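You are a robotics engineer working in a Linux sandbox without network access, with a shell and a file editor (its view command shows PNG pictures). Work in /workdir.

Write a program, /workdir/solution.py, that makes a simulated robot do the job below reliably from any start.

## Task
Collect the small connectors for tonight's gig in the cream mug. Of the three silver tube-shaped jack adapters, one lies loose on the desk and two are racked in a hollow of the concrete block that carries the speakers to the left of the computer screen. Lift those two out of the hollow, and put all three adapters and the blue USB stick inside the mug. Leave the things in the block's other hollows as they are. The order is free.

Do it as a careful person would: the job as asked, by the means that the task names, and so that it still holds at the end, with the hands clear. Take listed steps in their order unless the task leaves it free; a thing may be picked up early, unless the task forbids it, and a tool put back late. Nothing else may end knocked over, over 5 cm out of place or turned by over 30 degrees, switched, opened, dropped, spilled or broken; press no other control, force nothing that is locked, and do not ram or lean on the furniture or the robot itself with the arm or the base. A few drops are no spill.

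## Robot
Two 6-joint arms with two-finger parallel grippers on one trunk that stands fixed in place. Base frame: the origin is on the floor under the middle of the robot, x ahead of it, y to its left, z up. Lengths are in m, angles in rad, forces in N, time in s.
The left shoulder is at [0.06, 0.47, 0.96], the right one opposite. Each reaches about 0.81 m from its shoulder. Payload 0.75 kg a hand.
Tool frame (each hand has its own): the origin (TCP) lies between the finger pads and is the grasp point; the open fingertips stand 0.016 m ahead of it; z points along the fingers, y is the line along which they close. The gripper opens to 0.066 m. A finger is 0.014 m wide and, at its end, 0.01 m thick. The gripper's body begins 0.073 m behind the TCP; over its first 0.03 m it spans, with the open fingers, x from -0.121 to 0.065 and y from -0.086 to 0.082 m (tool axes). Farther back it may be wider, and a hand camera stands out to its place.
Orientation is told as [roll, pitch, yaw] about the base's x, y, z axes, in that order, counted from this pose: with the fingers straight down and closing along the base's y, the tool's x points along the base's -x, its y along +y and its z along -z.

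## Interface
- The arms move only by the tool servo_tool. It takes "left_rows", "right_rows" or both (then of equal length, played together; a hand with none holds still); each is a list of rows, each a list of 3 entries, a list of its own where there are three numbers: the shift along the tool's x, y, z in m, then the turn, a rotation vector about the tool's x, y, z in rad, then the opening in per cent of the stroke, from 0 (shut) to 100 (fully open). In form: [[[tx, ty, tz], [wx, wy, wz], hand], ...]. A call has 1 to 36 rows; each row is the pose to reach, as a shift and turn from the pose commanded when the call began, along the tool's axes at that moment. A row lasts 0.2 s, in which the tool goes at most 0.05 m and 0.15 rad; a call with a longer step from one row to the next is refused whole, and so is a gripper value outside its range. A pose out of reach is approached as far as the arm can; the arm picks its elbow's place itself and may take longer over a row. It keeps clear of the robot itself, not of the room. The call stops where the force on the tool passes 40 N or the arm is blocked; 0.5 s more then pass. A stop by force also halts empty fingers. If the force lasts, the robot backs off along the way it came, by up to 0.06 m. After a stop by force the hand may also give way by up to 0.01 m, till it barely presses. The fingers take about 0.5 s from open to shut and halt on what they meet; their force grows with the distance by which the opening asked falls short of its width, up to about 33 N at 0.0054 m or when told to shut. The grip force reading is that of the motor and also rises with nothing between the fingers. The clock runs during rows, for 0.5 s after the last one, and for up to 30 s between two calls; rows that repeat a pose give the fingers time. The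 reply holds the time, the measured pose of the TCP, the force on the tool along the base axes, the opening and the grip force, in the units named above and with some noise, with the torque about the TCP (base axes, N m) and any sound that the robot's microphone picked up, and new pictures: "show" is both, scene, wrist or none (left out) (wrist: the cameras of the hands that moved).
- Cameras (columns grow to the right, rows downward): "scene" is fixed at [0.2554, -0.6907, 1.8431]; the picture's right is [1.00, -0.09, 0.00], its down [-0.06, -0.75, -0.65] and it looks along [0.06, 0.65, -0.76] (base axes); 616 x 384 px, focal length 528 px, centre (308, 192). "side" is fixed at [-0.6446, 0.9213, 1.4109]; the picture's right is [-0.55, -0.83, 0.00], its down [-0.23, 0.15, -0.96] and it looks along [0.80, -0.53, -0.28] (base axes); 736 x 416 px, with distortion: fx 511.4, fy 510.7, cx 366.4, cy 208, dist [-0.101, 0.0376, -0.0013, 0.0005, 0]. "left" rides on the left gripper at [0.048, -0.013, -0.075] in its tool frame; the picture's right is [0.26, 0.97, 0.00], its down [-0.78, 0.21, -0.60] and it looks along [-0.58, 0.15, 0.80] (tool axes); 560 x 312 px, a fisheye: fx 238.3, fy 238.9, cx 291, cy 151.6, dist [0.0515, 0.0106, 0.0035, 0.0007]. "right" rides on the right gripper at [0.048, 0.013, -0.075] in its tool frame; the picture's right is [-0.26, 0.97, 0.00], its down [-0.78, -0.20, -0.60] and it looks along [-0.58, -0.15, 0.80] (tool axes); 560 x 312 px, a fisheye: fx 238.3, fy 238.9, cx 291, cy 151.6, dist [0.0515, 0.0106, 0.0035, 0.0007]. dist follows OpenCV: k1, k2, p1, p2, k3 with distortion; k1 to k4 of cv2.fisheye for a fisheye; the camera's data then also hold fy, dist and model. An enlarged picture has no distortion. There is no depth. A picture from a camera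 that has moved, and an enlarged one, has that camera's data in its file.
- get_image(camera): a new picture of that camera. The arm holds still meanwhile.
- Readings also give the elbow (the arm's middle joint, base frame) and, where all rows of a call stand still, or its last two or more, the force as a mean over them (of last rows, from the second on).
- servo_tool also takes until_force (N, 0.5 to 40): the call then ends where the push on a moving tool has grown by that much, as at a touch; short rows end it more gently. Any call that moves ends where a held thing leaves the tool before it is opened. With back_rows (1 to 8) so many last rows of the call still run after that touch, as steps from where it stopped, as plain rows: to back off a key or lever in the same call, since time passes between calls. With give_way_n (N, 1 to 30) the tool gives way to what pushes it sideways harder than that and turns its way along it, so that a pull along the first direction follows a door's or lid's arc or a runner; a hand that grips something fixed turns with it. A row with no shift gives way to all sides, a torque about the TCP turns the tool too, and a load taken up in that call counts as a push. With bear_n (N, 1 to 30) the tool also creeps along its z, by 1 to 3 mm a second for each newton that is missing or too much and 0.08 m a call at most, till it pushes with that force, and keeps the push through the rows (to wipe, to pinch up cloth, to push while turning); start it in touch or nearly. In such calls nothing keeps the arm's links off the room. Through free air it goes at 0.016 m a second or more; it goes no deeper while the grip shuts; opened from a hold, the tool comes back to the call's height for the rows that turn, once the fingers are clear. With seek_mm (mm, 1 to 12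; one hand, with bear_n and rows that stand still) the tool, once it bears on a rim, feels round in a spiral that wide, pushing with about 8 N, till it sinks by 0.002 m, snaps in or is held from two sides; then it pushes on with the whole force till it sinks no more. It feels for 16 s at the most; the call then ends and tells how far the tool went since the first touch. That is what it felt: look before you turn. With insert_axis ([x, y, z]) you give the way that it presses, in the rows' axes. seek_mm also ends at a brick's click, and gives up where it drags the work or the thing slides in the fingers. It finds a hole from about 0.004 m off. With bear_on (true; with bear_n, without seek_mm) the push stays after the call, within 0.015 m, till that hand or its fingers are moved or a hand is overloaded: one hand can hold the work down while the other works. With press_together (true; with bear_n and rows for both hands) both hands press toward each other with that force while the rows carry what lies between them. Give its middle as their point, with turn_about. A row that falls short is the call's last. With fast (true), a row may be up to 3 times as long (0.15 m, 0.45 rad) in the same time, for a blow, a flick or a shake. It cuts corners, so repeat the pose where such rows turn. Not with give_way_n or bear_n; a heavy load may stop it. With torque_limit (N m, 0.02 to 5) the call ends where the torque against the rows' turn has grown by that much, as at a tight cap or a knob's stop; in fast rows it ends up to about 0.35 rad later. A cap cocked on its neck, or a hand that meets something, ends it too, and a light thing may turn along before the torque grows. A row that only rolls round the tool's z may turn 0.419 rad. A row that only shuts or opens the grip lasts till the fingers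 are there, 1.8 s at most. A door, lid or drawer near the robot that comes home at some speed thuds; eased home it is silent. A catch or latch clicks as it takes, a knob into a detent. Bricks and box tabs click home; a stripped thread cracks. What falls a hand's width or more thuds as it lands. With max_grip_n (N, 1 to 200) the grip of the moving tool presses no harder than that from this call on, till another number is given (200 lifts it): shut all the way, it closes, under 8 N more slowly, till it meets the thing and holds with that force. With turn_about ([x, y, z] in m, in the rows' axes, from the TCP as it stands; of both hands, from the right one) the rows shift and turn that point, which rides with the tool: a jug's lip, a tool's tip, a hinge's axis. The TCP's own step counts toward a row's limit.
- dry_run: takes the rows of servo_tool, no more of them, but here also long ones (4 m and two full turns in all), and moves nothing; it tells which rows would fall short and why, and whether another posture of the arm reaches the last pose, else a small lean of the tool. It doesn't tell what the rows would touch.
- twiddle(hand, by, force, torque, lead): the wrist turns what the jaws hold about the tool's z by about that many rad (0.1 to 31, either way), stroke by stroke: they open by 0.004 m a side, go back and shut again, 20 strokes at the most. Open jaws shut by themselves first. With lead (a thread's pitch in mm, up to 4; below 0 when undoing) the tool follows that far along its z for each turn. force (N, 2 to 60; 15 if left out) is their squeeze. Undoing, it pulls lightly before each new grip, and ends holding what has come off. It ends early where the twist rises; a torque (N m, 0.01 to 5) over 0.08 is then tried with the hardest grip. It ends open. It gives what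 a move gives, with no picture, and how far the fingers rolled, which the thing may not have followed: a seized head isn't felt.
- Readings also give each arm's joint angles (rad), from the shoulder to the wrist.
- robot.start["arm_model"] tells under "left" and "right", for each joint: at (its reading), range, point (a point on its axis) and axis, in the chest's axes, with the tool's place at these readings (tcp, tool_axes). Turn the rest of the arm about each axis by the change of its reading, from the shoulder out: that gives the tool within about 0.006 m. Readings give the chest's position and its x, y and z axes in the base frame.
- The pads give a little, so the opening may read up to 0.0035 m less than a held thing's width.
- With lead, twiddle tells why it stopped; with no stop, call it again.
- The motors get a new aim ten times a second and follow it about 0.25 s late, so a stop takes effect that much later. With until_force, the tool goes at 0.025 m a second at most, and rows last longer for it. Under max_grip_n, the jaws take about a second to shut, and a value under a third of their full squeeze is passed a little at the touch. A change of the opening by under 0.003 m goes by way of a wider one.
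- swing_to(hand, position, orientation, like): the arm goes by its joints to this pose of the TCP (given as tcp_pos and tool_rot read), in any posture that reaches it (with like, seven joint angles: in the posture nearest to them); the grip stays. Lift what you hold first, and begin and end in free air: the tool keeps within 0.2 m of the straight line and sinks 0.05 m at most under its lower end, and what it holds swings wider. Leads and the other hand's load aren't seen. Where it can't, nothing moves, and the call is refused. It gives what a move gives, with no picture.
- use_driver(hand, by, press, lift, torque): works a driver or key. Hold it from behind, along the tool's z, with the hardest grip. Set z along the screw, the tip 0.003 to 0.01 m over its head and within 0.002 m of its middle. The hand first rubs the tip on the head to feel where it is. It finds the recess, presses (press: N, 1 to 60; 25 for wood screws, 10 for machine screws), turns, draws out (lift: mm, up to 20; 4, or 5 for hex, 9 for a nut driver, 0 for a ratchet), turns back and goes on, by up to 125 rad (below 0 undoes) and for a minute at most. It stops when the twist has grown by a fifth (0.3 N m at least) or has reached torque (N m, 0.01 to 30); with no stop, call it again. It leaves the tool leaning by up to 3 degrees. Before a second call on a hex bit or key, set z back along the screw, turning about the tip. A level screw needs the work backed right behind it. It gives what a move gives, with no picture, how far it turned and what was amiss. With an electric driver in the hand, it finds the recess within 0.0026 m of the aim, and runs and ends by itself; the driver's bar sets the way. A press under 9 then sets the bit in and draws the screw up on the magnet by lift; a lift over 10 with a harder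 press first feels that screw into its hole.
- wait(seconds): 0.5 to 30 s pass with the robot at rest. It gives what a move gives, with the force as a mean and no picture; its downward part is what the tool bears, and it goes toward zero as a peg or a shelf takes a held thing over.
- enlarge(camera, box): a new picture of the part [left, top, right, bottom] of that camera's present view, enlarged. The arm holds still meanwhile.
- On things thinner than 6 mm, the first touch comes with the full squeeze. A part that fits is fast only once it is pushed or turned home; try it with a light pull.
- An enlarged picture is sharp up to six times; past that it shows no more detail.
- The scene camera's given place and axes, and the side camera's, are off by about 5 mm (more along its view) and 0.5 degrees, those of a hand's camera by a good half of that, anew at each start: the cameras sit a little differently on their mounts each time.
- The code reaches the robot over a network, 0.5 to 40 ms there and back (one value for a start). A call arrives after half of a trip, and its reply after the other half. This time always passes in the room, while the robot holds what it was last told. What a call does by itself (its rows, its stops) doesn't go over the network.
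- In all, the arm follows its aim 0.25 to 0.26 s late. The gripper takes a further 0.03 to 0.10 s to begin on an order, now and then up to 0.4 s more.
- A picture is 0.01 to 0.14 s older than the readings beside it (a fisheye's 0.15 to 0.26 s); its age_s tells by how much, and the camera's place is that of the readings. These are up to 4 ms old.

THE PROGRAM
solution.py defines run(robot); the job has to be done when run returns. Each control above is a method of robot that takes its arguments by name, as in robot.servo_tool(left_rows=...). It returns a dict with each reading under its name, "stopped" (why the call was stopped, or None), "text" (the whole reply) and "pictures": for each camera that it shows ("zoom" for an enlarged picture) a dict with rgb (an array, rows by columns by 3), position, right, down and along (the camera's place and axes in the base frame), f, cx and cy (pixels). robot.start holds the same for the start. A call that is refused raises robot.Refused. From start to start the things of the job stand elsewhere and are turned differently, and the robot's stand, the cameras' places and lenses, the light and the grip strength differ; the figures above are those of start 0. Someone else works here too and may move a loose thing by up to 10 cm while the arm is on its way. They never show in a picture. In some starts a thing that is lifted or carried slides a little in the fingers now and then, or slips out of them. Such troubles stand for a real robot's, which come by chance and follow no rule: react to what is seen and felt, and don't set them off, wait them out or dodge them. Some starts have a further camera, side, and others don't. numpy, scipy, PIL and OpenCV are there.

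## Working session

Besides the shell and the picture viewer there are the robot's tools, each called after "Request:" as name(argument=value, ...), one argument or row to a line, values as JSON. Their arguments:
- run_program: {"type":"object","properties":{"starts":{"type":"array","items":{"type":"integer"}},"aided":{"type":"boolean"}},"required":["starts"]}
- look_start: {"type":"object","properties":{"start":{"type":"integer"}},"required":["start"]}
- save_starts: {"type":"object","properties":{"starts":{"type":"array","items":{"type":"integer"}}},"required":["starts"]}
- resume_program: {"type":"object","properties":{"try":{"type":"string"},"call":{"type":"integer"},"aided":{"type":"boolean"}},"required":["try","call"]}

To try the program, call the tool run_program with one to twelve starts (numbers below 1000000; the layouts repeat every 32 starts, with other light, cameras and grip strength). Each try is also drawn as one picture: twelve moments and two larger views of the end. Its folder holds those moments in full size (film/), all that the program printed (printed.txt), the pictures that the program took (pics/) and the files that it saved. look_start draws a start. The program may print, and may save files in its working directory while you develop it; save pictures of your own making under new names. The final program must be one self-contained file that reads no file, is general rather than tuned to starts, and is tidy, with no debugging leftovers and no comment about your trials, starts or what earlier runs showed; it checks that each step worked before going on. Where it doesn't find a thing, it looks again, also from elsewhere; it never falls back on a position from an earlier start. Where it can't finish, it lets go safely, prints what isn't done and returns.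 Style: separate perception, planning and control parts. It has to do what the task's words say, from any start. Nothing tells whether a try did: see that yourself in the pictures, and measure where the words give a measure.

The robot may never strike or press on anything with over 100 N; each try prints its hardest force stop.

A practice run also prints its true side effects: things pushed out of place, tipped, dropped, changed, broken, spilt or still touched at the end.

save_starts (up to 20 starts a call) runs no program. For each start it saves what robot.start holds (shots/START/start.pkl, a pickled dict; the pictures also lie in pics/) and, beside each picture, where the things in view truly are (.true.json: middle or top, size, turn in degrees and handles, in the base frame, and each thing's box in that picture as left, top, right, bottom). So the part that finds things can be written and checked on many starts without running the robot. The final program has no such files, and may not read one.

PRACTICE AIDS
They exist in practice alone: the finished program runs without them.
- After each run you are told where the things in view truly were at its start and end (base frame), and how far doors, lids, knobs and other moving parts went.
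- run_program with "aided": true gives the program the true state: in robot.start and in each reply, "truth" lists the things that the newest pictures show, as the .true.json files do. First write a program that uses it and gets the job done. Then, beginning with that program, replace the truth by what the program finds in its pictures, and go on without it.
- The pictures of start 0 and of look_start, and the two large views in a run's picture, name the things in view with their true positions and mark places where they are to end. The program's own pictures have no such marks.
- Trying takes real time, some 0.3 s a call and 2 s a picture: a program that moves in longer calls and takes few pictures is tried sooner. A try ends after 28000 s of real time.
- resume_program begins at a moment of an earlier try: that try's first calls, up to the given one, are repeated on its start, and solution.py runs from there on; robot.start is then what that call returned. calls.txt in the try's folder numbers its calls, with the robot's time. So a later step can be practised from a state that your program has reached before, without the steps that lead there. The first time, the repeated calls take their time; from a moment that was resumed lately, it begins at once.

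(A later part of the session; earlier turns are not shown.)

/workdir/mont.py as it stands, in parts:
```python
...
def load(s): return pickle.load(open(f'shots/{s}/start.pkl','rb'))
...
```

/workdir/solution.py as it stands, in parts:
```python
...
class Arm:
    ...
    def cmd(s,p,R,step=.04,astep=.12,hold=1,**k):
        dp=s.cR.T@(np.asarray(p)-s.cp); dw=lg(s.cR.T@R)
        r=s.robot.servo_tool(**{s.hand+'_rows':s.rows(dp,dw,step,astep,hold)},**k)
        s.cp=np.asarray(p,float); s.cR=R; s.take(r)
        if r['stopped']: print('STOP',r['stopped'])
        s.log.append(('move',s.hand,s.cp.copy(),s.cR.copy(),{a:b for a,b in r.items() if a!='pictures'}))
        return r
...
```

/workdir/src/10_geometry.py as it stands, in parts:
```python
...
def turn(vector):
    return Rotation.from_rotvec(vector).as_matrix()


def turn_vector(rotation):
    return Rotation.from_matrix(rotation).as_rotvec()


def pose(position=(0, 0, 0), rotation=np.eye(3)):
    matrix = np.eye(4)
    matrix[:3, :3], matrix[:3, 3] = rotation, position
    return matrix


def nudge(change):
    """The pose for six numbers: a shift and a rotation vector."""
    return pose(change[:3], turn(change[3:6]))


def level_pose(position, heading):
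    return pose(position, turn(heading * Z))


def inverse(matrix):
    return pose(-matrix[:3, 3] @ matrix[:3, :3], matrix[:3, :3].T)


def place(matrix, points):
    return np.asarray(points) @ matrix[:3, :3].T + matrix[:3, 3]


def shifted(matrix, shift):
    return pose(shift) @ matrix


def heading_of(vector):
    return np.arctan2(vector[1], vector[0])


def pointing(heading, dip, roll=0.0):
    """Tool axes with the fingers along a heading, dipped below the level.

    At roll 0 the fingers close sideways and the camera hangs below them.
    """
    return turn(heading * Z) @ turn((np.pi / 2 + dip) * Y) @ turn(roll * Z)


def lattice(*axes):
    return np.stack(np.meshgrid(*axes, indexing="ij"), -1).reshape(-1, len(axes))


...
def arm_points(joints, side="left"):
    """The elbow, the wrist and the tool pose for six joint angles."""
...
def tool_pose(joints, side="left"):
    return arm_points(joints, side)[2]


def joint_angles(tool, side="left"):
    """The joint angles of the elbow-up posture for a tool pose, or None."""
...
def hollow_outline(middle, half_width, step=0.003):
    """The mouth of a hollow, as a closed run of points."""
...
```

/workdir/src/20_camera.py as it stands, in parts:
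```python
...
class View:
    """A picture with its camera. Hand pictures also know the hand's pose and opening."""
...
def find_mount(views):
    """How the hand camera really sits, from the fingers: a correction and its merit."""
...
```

```bash
cd /workdir; cat > src/50_control.py <<'E'


# =============================================================================
# Control
# =============================================================================

class Interrupted(Exception):
    """The robot stopped a move before its end."""


class Arm:
    """One arm, steered by its joints so that their friction can be made up for.

    A joint comes to rest short of its command by its sag, and by its friction
    band on the side it was last driven from. Both are learnt while moving.
    """

    SETTLED = np.array([0.001, 0.0012, 0.0015, 0.003, 0.003, 0.005])

    def __init__(self, robot, side):
        self.robot, self.side = robot, side
        self.friction = np.ones(6)
        self.driven = np.zeros(6)
        self.sag = np.zeros(6)
        self.read(robot.start)
        self.grip = 100.0 * min(self.opening / STROKE, 1.0)
        self.command = self.tool
        self.synchronise()

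    def read(self, reply):
        angles = reply[self.side + "_tool_rot"]
        self.tool = pose(reply[self.side + "_tcp_pos"], Rotation.from_euler("xyz", angles).as_matrix() @ FINGERS_DOWN)
        self.joint_readings = reply[self.side + "_joint angles"]
        self.joints = joint_angles(self.tool, self.side)
        if self.joints is None:
            self.joints = np.delete(self.joint_readings, 2)
        self.opening = reply[self.side + "_opening"]
        self.force = np.array(reply[self.side + "_force"])

    def synchronise(self):
        """Command the pose that the hand has, so that the command is known exactly."""
        angles = Rotation.from_matrix(self.tool[:3, :3] @ FINGERS_DOWN).as_euler("xyz")
        self.command, self.sag = self.tool, np.zeros(6)
        try:
            self.read(self.robot.swing_to(hand=self.side, position=self.tool[:3, 3].tolist(),
                                          orientation=angles.tolist(), like=list(self.joint_readings)))
        except self.robot.Refused:
            pass

    def band(self, joints):
        _, wrist, tool = arm_points(joints, self.side)
        lever = np.hypot(*((wrist + tool[:3, 3]) / 2 - SHOULDER[self.side])[:2])
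        return self.friction * [0.002, 0.003 + 0.03 * lever, 0.006, 0.003, 0.004, 0.002]

    def send(self, commands, **options):
        """Play tool poses as rows."""
        for first in range(0, len(commands), 36):
            part = commands[first:first + 36]
            steps = [inverse(self.command) @ command for command in part]
            rows = [[step[:3, 3].tolist(), turn_vector(step[:3, :3]).tolist(), self.grip] for step in steps]
            reply = self.robot.servo_tool(**{self.side + "_rows": rows}, **options)
            self.command = part[-1]
            self.read(reply)
            if reply["stopped"] or "out of reach" in reply["text"]:
                self.driven = np.zeros(6)
                self.command = tool_pose(self.joints + self.sag, self.side)
                raise Interrupted(reply["stopped"] or "out of reach")

    def follow(self, path, free=True, **options):
        """Drive through joint angles. Only a free move, without a touch, is learnt from."""
        start, was_driven = self.joints, self.driven
        turning_point, commands = start, [self.command]
        for joints in path:
            change = joints - turning_point
            reverses = (np.abs(change) > self.SETTLED) & (np.sign(change) != self.driven)
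            self.driven = np.where(reverses, np.sign(change), self.driven)
            if len(commands) == 1 and reverses.any():
                commands.append(tool_pose(start + self.sag + self.driven * self.band(start), self.side))
            turning_point = np.where(change * self.driven > 0, joints, turning_point)
            commands.append(tool_pose(turning_point + self.sag + self.driven * self.band(joints), self.side))
        self.send(in_rows(commands) + commands[-1:], **options)
        if free:
            band, short = self.band(self.joints), turning_point - self.joints
            reversed_nearby = (self.driven * was_driven < 0) & (np.abs(turning_point - start).max() < 0.15)
            self.friction = np.clip(self.friction * (1 + 0.25 * reversed_nearby * self.driven * short / band), 0.6, 1.5)
            self.sag = self.sag + short + self.driven * (band - self.band(self.joints))

    def settle(self, target, within=0.0007, tries=5):
        goal = self.solve(target)
        for _ in range(tries):
            miss = inverse(self.tool) @ target
            if np.linalg.norm(place(miss, TIP) - TIP) < within and np.linalg.norm(turn_vector(miss[:3, :3])) < 20 * within:
                return
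            self.follow([goal])

    def solve(self, target):
        joints = joint_angles(target, self.side)
        if joints is None:
            raise Interrupted("out of reach")
        return joints

    def travel(self, *targets, within=0.004):
        """Go through poses by the joints."""
        path, last = [], self.joints
        for target in targets:
            goal = self.solve(target)
            path += list(joint_line(last, goal, self.side))
            last = goal
        self.follow(path)
        self.settle(targets[-1], within, tries=2)

    def move(self, target, speed=0.04, within=0.0007, free=True, **options):
        """Go to a pose in a straight line."""
        self.follow([self.solve(step) for step in straight_line(self.tool, target, speed * ROW_TIME)], free, **options)
        if free:
            self.settle(target, within)

    def set_opening(self, opening):
        self.grip = float(np.clip(100 * opening / STROKE, 0, 100))
        self.send([self.command] * 3)


ROW_TIME = 0.2


def straight_line(start, end, step, angle_step=None):
    """Poses from just after start up to end."""
    shift, twist = end[:3, 3] - start[:3, 3], turn_vector(start[:3, :3].T @ end[:3, :3])
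    count = int(max(np.linalg.norm(shift) / step, np.linalg.norm(twist) / (angle_step or 4 * step))) + 1
    return [pose(start[:3, 3] + share * shift, start[:3, :3] @ turn(share * twist))
            for share in np.linspace(0, 1, count + 1)[1:]]


def joint_line(start, end, side="left"):
    """Joint angles from just after start up to end."""
    count = int(np.abs(end - start) @ [0.5, 0.4, 0.35, 0.2, 0.2, 0.15] / 0.055) + 1
    return np.linspace(start, end, count + 1)[1:]


def in_rows(poses):
    """The poses after the first, with more between them where a step is too long for one row."""
    return [step for start, end in zip(poses, poses[1:]) for step in straight_line(start, end, 0.045, 0.14)]


class Eyes:
    """The left hand's camera and the fixed cameras."""

    def __init__(self, robot, arm):
        self.robot, self.arm = robot, arm
        self.mount = np.eye(4)
        self.wide = None

    def hand_view(self, reply, name):
        self.arm.read(reply)
        return View(reply["pictures"][name], self.arm.tool, self.arm.opening, self.mount)

    def look(self):
        view = self.hand_view(self.robot.get_image(camera="left"), "left")
        self.wide = view
        return view

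    def look_closely(self, points):
        """An enlarged picture of the hand camera round points given as the arm reads them."""
        pixels = self.wide.pixels(place(self.wide.hand @ inverse(self.arm.tool), points))
        box = enlarge_box(pixels, self.wide.size, square=True)
        return self.hand_view(self.robot.enlarge(camera="left", box=box), "zoom")


def enlarge_box(pixels, size, square):
    half = np.ptp(pixels, axis=0) / 2
    shape = np.ones(2) if square else size / size[0]
    half = shape * np.clip((half / shape).max(), size[0] / 12, (size / shape).min() / 2)
    middle = np.clip((pixels.min(0) + pixels.max(0)) / 2, half, size - half)
    return [int(edge) for edge in np.r_[middle - half, middle + half]]
E
cat > dev/dbg.py <<'E'


import pickle
np.set_printoptions(precision=4,suppress=True,linewidth=170)
def six(T): return np.r_[T[:3,3]*1e3,turn_vector(T[:3,:3])/DEG].round(1)
class Spy:
    """records pictures and replies"""
    def __init__(s,robot):
        s.r=robot; s.start=robot.start; s.Refused=robot.Refused; s.pics=[]; s.log=[]; s.tag=''; s.truth={}; s.last=robot.start; s.note(robot.start)
    def note(s,r):
        s.now=r.get('truth',[])
    def __getattr__(s,name):
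        f=getattr(s.r,name)
        def g(**k):
            r=f(**k); s.last=r; s.note(r); rest={a:b for a,b in r.items() if a not in('pictures','text')}
            if 'truth' in rest: rest['truth']=[t for t in rest['truth'] if t['name'] in('jack adapter','usb stick','mug','concrete block')]
            s.log.append((name,s.tag,rest))
            if r.get('stopped'): print('  stop:',len(s.log),r['stopped'])
            for c,p in (r.get('pictures') or {}).items(): s.pics.append(dict(p,tag=s.tag,cam=k.get('camera',c),reply=rest,call=len(s.log)))
            return r
        return g
    def save(s,**k): pickle.dump(dict(pics=s.pics,log=s.log,**k),open('data.pkl','wb'))
def things(r,name): return [t for t in r['truth'] if t['name']==name]
E
cat > dev/e5.py <<'E'
def run(robot):
    robot=Spy(robot); st=robot.start
    R=Arm(robot,'right'); L=Arm(robot,'left'); E=Eyes(robot,L)
    R.travel(pose([.2,-.55,1.15],FINGERS_DOWN),within=.05)
    L.travel(pose([.33,.25,1.08],pointing(10*DEG,25*DEG)))
    robot.tag='survey'; a=E.look(); L.set_opening(.035); b=E.look(); L.set_opening(STROKE)
    E.mount,m=find_mount([a,b]); print('mount',six(E.mount),m)
    B=things(robot.pics[0]['reply'],'concrete block'); B=max(B,key=lambda t:t['centre'][1]); 
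    c=np.array(B['centre'])-[.743,.219,1.018]; c[2]=0; print('offset',c)
    h=28*DEG; blk=level_pose(np.array([.743,.219,.994])+c+turn(h*Z)@[-.13,.1069,0],h)
    mouth=hollow_outline(*HOLLOWS[0])
    for tag,back,left,up,yaw in (('mid',.08,0,.05,0),('mid2',.06,-.035,.04,15),('near',.03,0,.025,0)):
        T=blk@pose([-back,left,up],pointing(yaw*DEG,25*DEG)); L.travel(T); robot.tag=tag; E.look(); E.look_closely(place(blk,(mouth-[0,0,.025])*1.5+[0,0,.025]))
    for d in ([0,.01,0],[0,0,.01],[-.02,0,0],[.02,0,0],[0,0,-.003],[0,-.002,0],[0,0,.002]):
        T=shifted(T,blk[:3,:3]@d); n=len(robot.log); L.move(T,free=False); e0=six(inverse(T)@L.tool); L.follow([L.solve(T)]); L.settle(T); print(d,e0,len(robot.log)-n,six(inverse(T)@L.tool),L.friction.round(2),(L.sag*1e3).round())
    L.travel(blk@pose([-.14,-.03,.06],pointing(0,25*DEG)))
    for x in (.33,.43):
        L.travel(pose(c+[x,.07,1.04],pointing(-15*DEG,(95 if x<.4 else 70)*DEG))); robot.tag='desk'; E.look()
    mug=np.array(things(robot.pics[-2]['reply'],'mug')[0]['centre'])
    cube=lattice((-.04,.04),(-.04,.04),(0,.01))
    for tag,P in (('adapter',c+[.412,.13,.806]),('usb',c+[.496,.07,.804])):
        for d in (.15,.09):
            Rt=pointing(0,62*DEG); L.travel(pose(P-d*Rt[:,2]+[0,.015*(tag=='adapter'),.02],Rt)); robot.tag=tag; E.look(); E.look_closely(P+cube)
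    Rt=pointing(-35*DEG,65*DEG); L.travel(pose(c+[.4,.1,1.0],Rt),pose(mug+[0,0,.05]-.08*Rt[:,2],Rt)); robot.tag='mug'; L.set_opening(.011); E.look()
    robot.save(mount=E.mount,offset=c)
E
cat > mk.sh <<'E'
#!/bin/sh
# mk.sh [dev files...]: build solution.py
cd /workdir; cat src/*.py "$@" > solution.py; python3 -c "import solution" && rm -rf __pycache__
E
chmod +x mk.sh; ./mk.sh dev/dbg.py dev/e5.py
```

```text
(no output)
```

Request:
run_program(
  starts=[33],
  aided=true,
)

```text
start 33: the program crashed; ended at 19 s after 7 calls; force stops 0; side effects: none; picture: runs/008_start33/film.png
truly, at the start (base frame, m): jack adapter middle [0.692, 0.283, 1.0], turned -58.0 degrees; mug middle [0.464, 0.033, 0.847], turned -85.0 degrees; jack adapter middle [0.714, 0.25, 1.0], turned -60.0 degrees; jack adapter middle [0.524, 0.13, 0.806], turned -90.0 degrees; usb stick middle [0.596, 0.07, 0.804], turned -90.0 degrees; piano c 2 key middle [0.442, -0.048, 0.73], turned to -0.0 degrees (shut 0.0, open 3.0); piano d 2 key middle [0.443, -0.072, 0.731], turned to -0.0 degrees (shut 0.0, open 3.0); piano e 2 key middle [0.442, -0.097, 0.73], turned to -0.0 degrees (shut 0.0, open 3.0); piano f 2 key middle [0.441, -0.119, 0.73], turned to -0.0 degrees (shut 0.0, open 3.0); piano g 2 key middle [0.442, -0.143, 0.73], turned to -0.0 degrees (shut 0.0, open 3.0); piano a 2 key middle [0.442, -0.167, 0.73], turned to -0.0 degrees (shut 0.0, open 3.0); piano b 2 key middle [0.441, -0.191, 0.73], turned to -0.0 degrees (shut 0.0, open 3.0); ctrl key middle [0.49, -0.289, 0.807], slid to -0.0 (shut 0.0, open 0.002); piano c 3 key middle [0.442, -0.213, 0.73], turned to -0.0 degrees (shut 0.0, open 3.0); interface link button middle [0.625, -0.129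, 0.836], slid to -0.0 (shut 0.0, open 0.002); fn key middle [0.489, -0.313, 0.807], slid to -0.0 (shut 0.0, open 0.002)
truly, at the end (base frame, m): jack adapter middle [0.692, 0.283, 1.0], turned -58.0 degrees; mug middle [0.464, 0.033, 0.847], turned -85.0 degrees; jack adapter middle [0.714, 0.25, 1.0], turned -60.0 degrees; jack adapter middle [0.524, 0.13, 0.806], turned -90.0 degrees; usb stick middle [0.596, 0.07, 0.804], turned -90.0 degrees; recorder power button middle [0.606, 0.314, 0.875], slid to -0.0 (shut 0.0, open 0.002); recorder new button middle [0.61, 0.296, 0.875], slid to -0.0 (shut 0.0, open 0.002); recorder check button middle [0.614, 0.278, 0.875], slid to -0.0 (shut 0.0, open 0.002); recorder play button middle [0.618, 0.26, 0.875], slid to -0.0 (shut 0.0, open 0.002); recorder record button middle [0.622, 0.242, 0.875], slid to -0.0 (shut 0.0, open 0.002); portable recorder middle [0.638, 0.283, 0.848], turned -78.0 degrees; pocket tuner middle [0.761, 0.176, 1.013], turned -59.0 degrees; left key middle [0.483, -0.561, 0.807], slid to -0.0 (shut 0.0, open 0.002); down key middle [0.482, -0.58, 0.807], slid to -0.0 (shut 0.0, open 0.002); ctrl key middle [0.483, -0.529, 0.807], slid to -0.0 (shut 0.0, open 0.002); right key middle [0.482, -0.599, 0.807], slid to -0.0 (shut 0.0, open 0.002)
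truly, parts that move: piano c 2 key turns from 0 (shut) to 3 (open) degrees: -0 at the start, -0 to -0 on the way, -0 at the end; piano d 2 key turns from 0 (shut) to 3 (open) degrees: -0 at the start, -0 to -0 on the way, -0 at the end; piano e 2 key turns from 0 (shut) to 3 (open) degrees: -0 at the start, -0 to -0 on the way, -0 at the end; piano f 2 key turns from 0 (shut) to 3 (open) degrees: -0 at the start, -0 to -0 on the way, -0 at the end; piano g 2 key turns from 0 (shut) to 3 (open) degrees: -0 at the start, -0 to -0 on the way, -0 at the end; piano a 2 key turns from 0 (shut) to 3 (open) degrees: -0 at the start, -0 to -0 on the way, -0 at the end; piano b 2 key turns from 0 (shut) to 3 (open) degrees: -0 at the start, -0 to -0 on the way, -0 at the end; ctrl key slides from 0 (shut) to 2 (open) mm: -0 at the start, -0 to -0 on the way, -0 at the end
Traceback (most recent call last):
  File "solution.py", line 542, in run
    robot.tag='survey'; a=E.look(); L.set_opening(.035); b=E.look(); L.set_opening(STROKE)
                          ~~~~~~^^
  File "solution.py", line 497, in look
    view = self.hand_view(self.robot.get_image(camera="left"), "left")
  File "solution.py", line 493, in hand_view
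    self.arm.read(reply)
    ~~~~~~~~~~~~~^^^^^^^
  File "solution.py", line 370, in read
    angles = reply[self.side + "_tool_rot"]
             ~~~~~^^^^^^^^^^^^^^^^^^^^^^^^^
KeyError: 'left_tool_rot'
```

```bash
cd /workdir; python3 - <<'E'
import re
s=open('src/50_control.py').read()
s=s.replace('''    def hand_view(self, reply, name):
        self.arm.read(reply)
        return View''','''    def hand_view(self, reply, name):
        return View''')
open('src/50_control.py','w').write(s)
s=open('dev/dbg.py').read()
s=s.replace("s.log.append((name,s.tag,rest))","s.log.append((name,s.tag,rest))\n            if 'left_tcp_pos' in rest: s.rd=rest")
s=s.replace("reply=rest,call","reply=dict(s.rd,**rest),call")
open('dev/dbg.py','w').write(s)
E
./mk.sh dev/dbg.py dev/e5.py
```

```text
(no output)
```

Request:
run_program(
  starts=[33],
  aided=true,
)

```text
start 33: the program crashed; ended at 22 s after 10 calls; force stops 0; side effects: none; picture: runs/009_start33/film.png
truly, at the start (base frame, m): jack adapter middle [0.692, 0.283, 1.0], turned -58.0 degrees; mug middle [0.464, 0.033, 0.847], turned -85.0 degrees; jack adapter middle [0.714, 0.25, 1.0], turned -60.0 degrees; jack adapter middle [0.524, 0.13, 0.806], turned -90.0 degrees; usb stick middle [0.596, 0.07, 0.804], turned -90.0 degrees; piano c 2 key middle [0.442, -0.048, 0.73], turned to -0.0 degrees (shut 0.0, open 3.0); piano d 2 key middle [0.443, -0.072, 0.731], turned to -0.0 degrees (shut 0.0, open 3.0); piano e 2 key middle [0.442, -0.097, 0.73], turned to -0.0 degrees (shut 0.0, open 3.0); piano f 2 key middle [0.441, -0.119, 0.73], turned to -0.0 degrees (shut 0.0, open 3.0); piano g 2 key middle [0.442, -0.143, 0.73], turned to -0.0 degrees (shut 0.0, open 3.0); piano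 a 2 key middle [0.442, -0.167, 0.73], turned to -0.0 degrees (shut 0.0, open 3.0); piano b 2 key middle [0.441, -0.191, 0.73], turned to -0.0 degrees (shut 0.0, open 3.0); ctrl key middle [0.49, -0.289, 0.807], slid to -0.0 (shut 0.0, open 0.002); piano c 3 key middle [0.442, -0.213, 0.73], turned to -0.0 degrees (shut 0.0, open 3.0); interface link button middle [0.625, -0.129, 0.836], slid to -0.0 (shut 0.0, open 0.002); fn key middle [0.489, -0.313, 0.807], slid to -0.0 (shut 0.0, open 0.002)
truly, at the end (base frame, m): jack adapter middle [0.692, 0.283, 1.0], turned -58.0 degrees; mug middle [0.464, 0.033, 0.847], turned -85.0 degrees; jack adapter middle [0.714, 0.25, 1.0], turned -60.0 degrees; jack adapter middle [0.524, 0.13, 0.806], turned -90.0 degrees; usb stick middle [0.596, 0.07, 0.804], turned -90.0 degrees; recorder power button middle [0.606, 0.314, 0.875], slid to -0.0 (shut 0.0, open 0.002); recorder new button middle [0.61, 0.296, 0.875], slid to -0.0 (shut 0.0, open 0.002); recorder check button middle [0.614, 0.278, 0.875], slid to -0.0 (shut 0.0, open 0.002); recorder play button middle [0.618, 0.26, 0.875], slid to -0.0 (shut 0.0, open 0.002); recorder record button middle [0.622, 0.242, 0.875], slid to -0.0 (shut 0.0, open 0.002); portable recorder middle [0.638, 0.283, 0.848], turned -78.0 degrees; pocket tuner middle [0.761, 0.176, 1.013], turned -59.0 degrees; left key middle [0.483, -0.561, 0.807], slid to -0.0 (shut 0.0, open 0.002); down key middle [0.482, -0.58, 0.807], slid to -0.0 (shut 0.0, open 0.002); ctrl key middle [0.483, -0.529, 0.807], slid to -0.0 (shut 0.0, open 0.002); right key middle [0.482, -0.599, 0.807], slid to -0.0 (shut 0.0, open 0.002)
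truly, parts that move: piano c 2 key turns from 0 (shut) to 3 (open) degrees: -0 at the start, -0 to -0 on the way, -0 at the end; piano d 2 key turns from 0 (shut) to 3 (open) degrees: -0 at the start, -0 to -0 on the way, -0 at the end; piano e 2 key turns from 0 (shut) to 3 (open) degrees: -0 at the start, -0 to -0 on the way, -0 at the end; piano f 2 key turns from 0 (shut) to 3 (open) degrees: -0 at the start, -0 to -0 on the way, -0 at the end; piano g 2 key turns from 0 (shut) to 3 (open) degrees: -0 at the start, -0 to -0 on the way, -0 at the end; piano a 2 key turns from 0 (shut) to 3 (open) degrees: -0 at the start, -0 to -0 on the way, -0 at the end; piano b 2 key turns from 0 (shut) to 3 (open) degrees: -0 at the start, -0 to -0 on the way, -0 at the end; ctrl key slides from 0 (shut) to 2 (open) mm: -0 at the start, -0 to -0 on the way, -0 at the end
mount [ 0.  -2.2 -2.7  0.1  0.1  0. ] 0.7582284068711068
Traceback (most recent call last):
  File "solution.py", line 544, in run
    B=things(robot.pics[0]['reply'],'concrete block'); B=max(B,key=lambda t:t['centre'][1]);
                                                         ~~~^^^^^^^^^^^^^^^^^^^^^^^^^^^^^^^
ValueError: max() iterable argument is empty
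```

```bash
cd /workdir; python3 - <<'E'
s=open('dev/e5.py').read()
a=s.index("    B=things("); b=s.index("    h=28*DEG")
s=s[:a]+"    c=true_offset(st); print('offset',c)\n"+s[b:]
s=s.replace("mug=np.array(things(robot.pics[-2]['reply'],'mug')[0]['centre'])","mug=np.array(robot.mug)")
open('dev/e5.py','w').write(s)
s=open('dev/dbg.py').read()
s=s.replace("        s.now=r.get('truth',[])\n","        s.now=r.get('truth',[])\n        for t in s.now:\n            if t['name']=='mug': s.mug=t['centre']\n")
s+='''def true_offset(st):
    for t in st['truth']:
        c=np.array(t['centre'])
        if t['name']=='usb stick': return (c-[.496,.07,.804]).round(2)
        if t['name']=='jack adapter' and t['yaw']==-58: return (c-[.592,.283,1]).round(2)
        if t['name']=='jack adapter' and t['yaw']==-90: return (c-[.424,.13,.806]).round(2)
'''
open('dev/dbg.py','w').write(s)
E
./mk.sh dev/dbg.py dev/e5.py
```

```text
(no output)
```

Request:
run_program(
  starts=[33],
  aided=true,
)

```text
start 33: the program crashed; ended at 29 s after 14 calls; force stops 0; side effects: none; picture: runs/010_start33/film.png
truly, at the start (base frame, m): jack adapter middle [0.692, 0.283, 1.0], turned -58.0 degrees; mug middle [0.464, 0.033, 0.847], turned -85.0 degrees; jack adapter middle [0.714, 0.25, 1.0], turned -60.0 degrees; jack adapter middle [0.524, 0.13, 0.806], turned -90.0 degrees; usb stick middle [0.596, 0.07, 0.804], turned -90.0 degrees; piano c 2 key middle [0.442, -0.048, 0.73], turned to -0.0 degrees (shut 0.0, open 3.0); piano d 2 key middle [0.443, -0.072, 0.731], turned to -0.0 degrees (shut 0.0, open 3.0); piano e 2 key middle [0.442, -0.097, 0.73], turned to -0.0 degrees (shut 0.0, open 3.0); piano f 2 key middle [0.441, -0.119, 0.73], turned to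 -0.0 degrees (shut 0.0, open 3.0); piano g 2 key middle [0.442, -0.143, 0.73], turned to -0.0 degrees (shut 0.0, open 3.0); piano a 2 key middle [0.442, -0.167, 0.73], turned to -0.0 degrees (shut 0.0, open 3.0); piano b 2 key middle [0.441, -0.191, 0.73], turned to -0.0 degrees (shut 0.0, open 3.0); ctrl key middle [0.49, -0.289, 0.807], slid to -0.0 (shut 0.0, open 0.002); piano c 3 key middle [0.442, -0.213, 0.73], turned to -0.0 degrees (shut 0.0, open 3.0); interface link button middle [0.625, -0.129, 0.836], slid to -0.0 (shut 0.0, open 0.002); fn key middle [0.489, -0.313, 0.807], slid to -0.0 (shut 0.0, open 0.002)
truly, at the end (base frame, m): jack adapter middle [0.692, 0.283, 1.0], turned -58.0 degrees; mug middle [0.464, 0.033, 0.847], turned -85.0 degrees; jack adapter middle [0.714, 0.25, 1.0], turned -60.0 degrees; jack adapter middle [0.524, 0.13, 0.806], turned -90.0 degrees; usb stick middle [0.596, 0.07, 0.804], turned -90.0 degrees; pocket tuner middle [0.761, 0.176, 1.013], turned -59.0 degrees; recorder record button middle [0.622, 0.242, 0.875], slid to -0.0 (shut 0.0, open 0.002); recorder play button middle [0.618, 0.26, 0.875], slid to -0.0 (shut 0.0, open 0.002); recorder check button middle [0.614, 0.278, 0.875], slid to -0.0 (shut 0.0, open 0.002); recorder new button middle [0.61, 0.296, 0.875], slid to -0.0 (shut 0.0, open 0.002); recorder power button middle [0.606, 0.314, 0.875], slid to -0.0 (shut 0.0, open 0.002); portable recorder middle [0.638, 0.283, 0.848], turned -78.0 degrees; concrete block middle [0.843, 0.219, 1.018], turned -62.0 degrees; wooden wedge middle [0.801, 0.069, 1.006], turned -130.0 degrees; active speaker middle [0.888, 0.22, 1.184], turned -68.0 degrees; router input 1 button middle [0.884, 0.105, 0.832], slid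 to -0.0 (shut 0.0, open 0.002)
truly, parts that move: piano c 2 key turns from 0 (shut) to 3 (open) degrees: -0 at the start, -0 to -0 on the way, -0 at the end; piano d 2 key turns from 0 (shut) to 3 (open) degrees: -0 at the start, -0 to -0 on the way, -0 at the end; piano e 2 key turns from 0 (shut) to 3 (open) degrees: -0 at the start, -0 to -0 on the way, -0 at the end; piano f 2 key turns from 0 (shut) to 3 (open) degrees: -0 at the start, -0 to -0 on the way, -0 at the end; piano g 2 key turns from 0 (shut) to 3 (open) degrees: -0 at the start, -0 to -0 on the way, -0 at the end; piano a 2 key turns from 0 (shut) to 3 (open) degrees: -0 at the start, -0 to -0 on the way, -0 at the end; piano b 2 key turns from 0 (shut) to 3 (open) degrees: -0 at the start, -0 to -0 on the way, -0 at the end; ctrl key slides from 0 (shut) to 2 (open) mm: -0 at the start, -0 to -0 on the way, -0 at the end
mount [ 0.1 -2.3 -2.8  0.   0.1  0. ] 0.7767221547616544
offset [0.1 0.  0. ]
Traceback (most recent call last):
  File "solution.py", line 556, in run
    T=blk@pose([-back,left,up],pointing(yaw*DEG,25*DEG)); L.travel(T); robot.tag=tag; E.look(); E.look_closely(place(blk,(mouth-[0,0,.025])*1.5+[0,0,.025]))
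                                                          ~~~~~~~~^^^
  File "solution.py", line 445, in travel
    goal = self.solve(target)
  File "solution.py", line 438, in solve
    raise Interrupted("out of reach")
<run_path>.Interrupted: out of reach
```

```bash
cd /workdir; cat > dev/mock.py <<'E'
"""smoke test: kinematic robot with dead bands, pictures are the start's"""
import sys,pickle,json,glob,numpy as np,os
sys.path.insert(0,'/workdir'); sys.dont_write_bytecode=True
import solution as S
from scipy.spatial.transform import Rotation as Ro
class Mock:
    class Refused(Exception): pass
    def __init__(s,n):
        s.start=pickle.load(open(f'/workdir/shots/{n}/start.pkl','rb')); s.truth=[]
        for f in glob.glob(f'/workdir/shots/{n}/pics/*.true.json'): s.truth+=json.load(open(f))['things']
        s.start['truth']=s.truth; s.cmd={}; s.q={}; s.g={}; s.n=0
        for h in('left','right'):
            s.cmd[h]=S.pose(s.start[h+'_tcp_pos'],Ro.from_euler('xyz',s.start[h+'_tool_rot']).as_matrix()@S.FINGERS_DOWN); s.q[h]=S.joint_angles(s.cmd[h],h); s.g[h]=.066
        s.M=S.inverse(s.cmd['left'])@S.View(s.start['pictures']['left']).camera
    def goto(s,h,T):
        q=S.joint_angles(T,h); assert q is not None,'reach'; assert (q>S.JOINT_LOW).all() and (q<S.JOINT_HIGH).all(),('limit',q)
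        b=np.array([.002,.016,.006,.003,.004,.002]); s.q[h]=np.clip(s.q[h],q+.004-b,q+.004+b)
    def reply(s):
        s.n+=1; r=dict(stopped=None,text='',pictures={},truth=s.truth,time=s.n)
        for h in s.q:
            T=S.tool_pose(s.q[h],h); r.update({h+'_tcp_pos':T[:3,3].tolist(),h+'_tool_rot':Ro.from_matrix(T[:3,:3]@S.FINGERS_DOWN).as_euler('xyz').tolist(),h+'_opening':s.g[h],h+'_force':[0,0,0],h+'_gripper_force':0,h+'_joint angles':np.insert(s.q[h],2,0).tolist()})
        return r
    def servo_tool(s,**k):
        for h in s.q:
            rows=k.get(h+'_rows')
            if not rows: continue
            assert len(rows)<=36; json.dumps(rows); last=np.eye(4)
            for a,b,g in rows:
                T=S.nudge(np.r_[a,b]); d=S.inverse(last)@T; last=T; assert np.linalg.norm(d[:3,3])<=.05 and np.linalg.norm(S.turn_vector(d[:3,:3]))<=.15 and 0<=g<=100
                s.goto(h,s.cmd[h]@T); s.g[h]=max(g*.00066,.011)
            s.cmd[h]=s.cmd[h]@T
        return s.reply()
    def swing_to(s,hand,position,orientation,like=None):
        s.cmd[hand]=S.pose(position,Ro.from_euler('xyz',orientation).as_matrix()@S.FINGERS_DOWN); s.goto(hand,s.cmd[hand]); return s.reply()
    def wait(s,seconds): return s.reply()
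    def get_image(s,camera,name=None):
        p=dict(s.start['pictures'][camera])
        if camera=='left': C=S.tool_pose(s.q['left'])@s.M; p.update(position=C[:3,3],right=C[:3,0],down=C[:3,1],along=C[:3,2])
        return dict(pictures={name or camera:p},truth=s.truth,stopped=None,text='')
    def enlarge(s,camera,box): json.dumps(box); return s.get_image(camera,'zoom')
if __name__=='__main__':
    os.chdir('/workdir/tmp')
    for n in sys.argv[1:]: m=Mock(int(n)); S.run(m); print('ok',n,m.n)
E
sed -i "s/('mid2',.06,-.035,.04,15)/('mid2',.06,.02,.04,-15)/" dev/e5.py; ./mk.sh dev/dbg.py dev/e5.py; python3 dev/mock.py 1 8 16 20 24 2>&1 | grep -v '^\[' | tail -30
```

```text
mount [-2.   0.5 -1.9  0.   0.1  0.2] 0.5045420448441608
offset [0.1 0.  0. ]
Traceback (most recent call last):
  File "/workdir/dev/mock.py", line 43, in <module>
    for n in sys.argv[1:]: m=Mock(int(n)); S.run(m); print('ok',n,m.n)
                                           ~~~~~^^^
  File "/workdir/solution.py", line 561, in run
    L.travel(pose(c+[x,.07,1.04],pointing(-15*DEG,(95 if x<.4 else 70)*DEG))); robot.tag='desk'; E.look()
    ~~~~~~~~^^^^^^^^^^^^^^^^^^^^^^^^^^^^^^^^^^^^^^^^^^^^^^^^^^^^^^^^^^^^^^^^^
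  File "/workdir/solution.py", line 445, in travel
    goal = self.solve(target)
  File "/workdir/solution.py", line 438, in solve
    raise Interrupted("out of reach")
solution.Interrupted: out of reach
```

```bash
cd /workdir; python3 - <<'E'
s=open('dev/e5.py').read()
a=s.index("    for x in (.33,.43):")
s=s[:a]+'''    def over(P,d,heading=None,dips=range(80,30,-5)):
        for dip in dips:
            Rt=pointing(heading_of(P-SHOULDER['left']) if heading is None else heading,dip*DEG); T=pose(P-d*Rt[:,2],Rt); q=joint_angles(T)
            if q is not None and q[2]>.5: return T
    for P in ([.44,.1,.8],[.42,-.02,.8]):
        L.travel(over(c+P,.22)); robot.tag='desk'; E.look(); E.look_closely(c+P+lattice((-.1,.1),(-.1,.1),(0,.01)))
    mug=np.array(robot.mug)
    cube=lattice((-.04,.04),(-.04,.04),(0,.01))
    for tag,P in (('adapter',c+[.412,.13,.806]),('usb',c+[.496,.07,.804])):
        for d in (.15,.10):
            L.travel(shifted(over(P,d,0,range(65,30,-5)),[0,.015*(tag=='adapter'),.02])); robot.tag=tag; E.look(); E.look_closely(P+cube)
    L.travel(over(mug+[0,0,.05],.13)); robot.tag='mug'; L.set_opening(.011); E.look()
    robot.save(mount=E.mount,offset=c)
'''
open('dev/e5.py','w').write(s)
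E
./mk.sh dev/dbg.py dev/e5.py; python3 dev/mock.py 1 8 16 20 24 25 3 2>&1 | grep -v '^\[' | tail -30
```

```text
mount [-2.   0.5 -1.9  0.   0.1  0.2] 0.5045420448441608
offset [0.1 0.  0. ]
ok 1 36
mount [-2.2  1.3  4.6  0.   0.  -0.1] 0.49225174368197844
offset [ 0.   -0.05  0.  ]
ok 8 34
mount [ 0.3  0.3 -0.4  0.   0.   0.1] 0.4036044559288316
offset [0.1  0.35 0.  ]
ok 16 38
mount [-2.  -3.  -2.   0.1  0.1 -0.1] 0.5107453109445163
offset [0.15 0.1  0.  ]
ok 20 34
mount [-0.7 -0.9 -0.5  0.1  0.  -0.2] 0.49450849531680524
offset [ 0.   -0.05  0.  ]
ok 24 35
mount [1.2 0.1 3.6 0.  0.1 0.1] 0.5149122877292485
offset [0.1 0.  0. ]
ok 25 35
mount [ 0.2  3.   4.8  0.   0.  -0. ] 0.4419418960194152
offset [0.05 0.   0.  ]
ok 3 41
```

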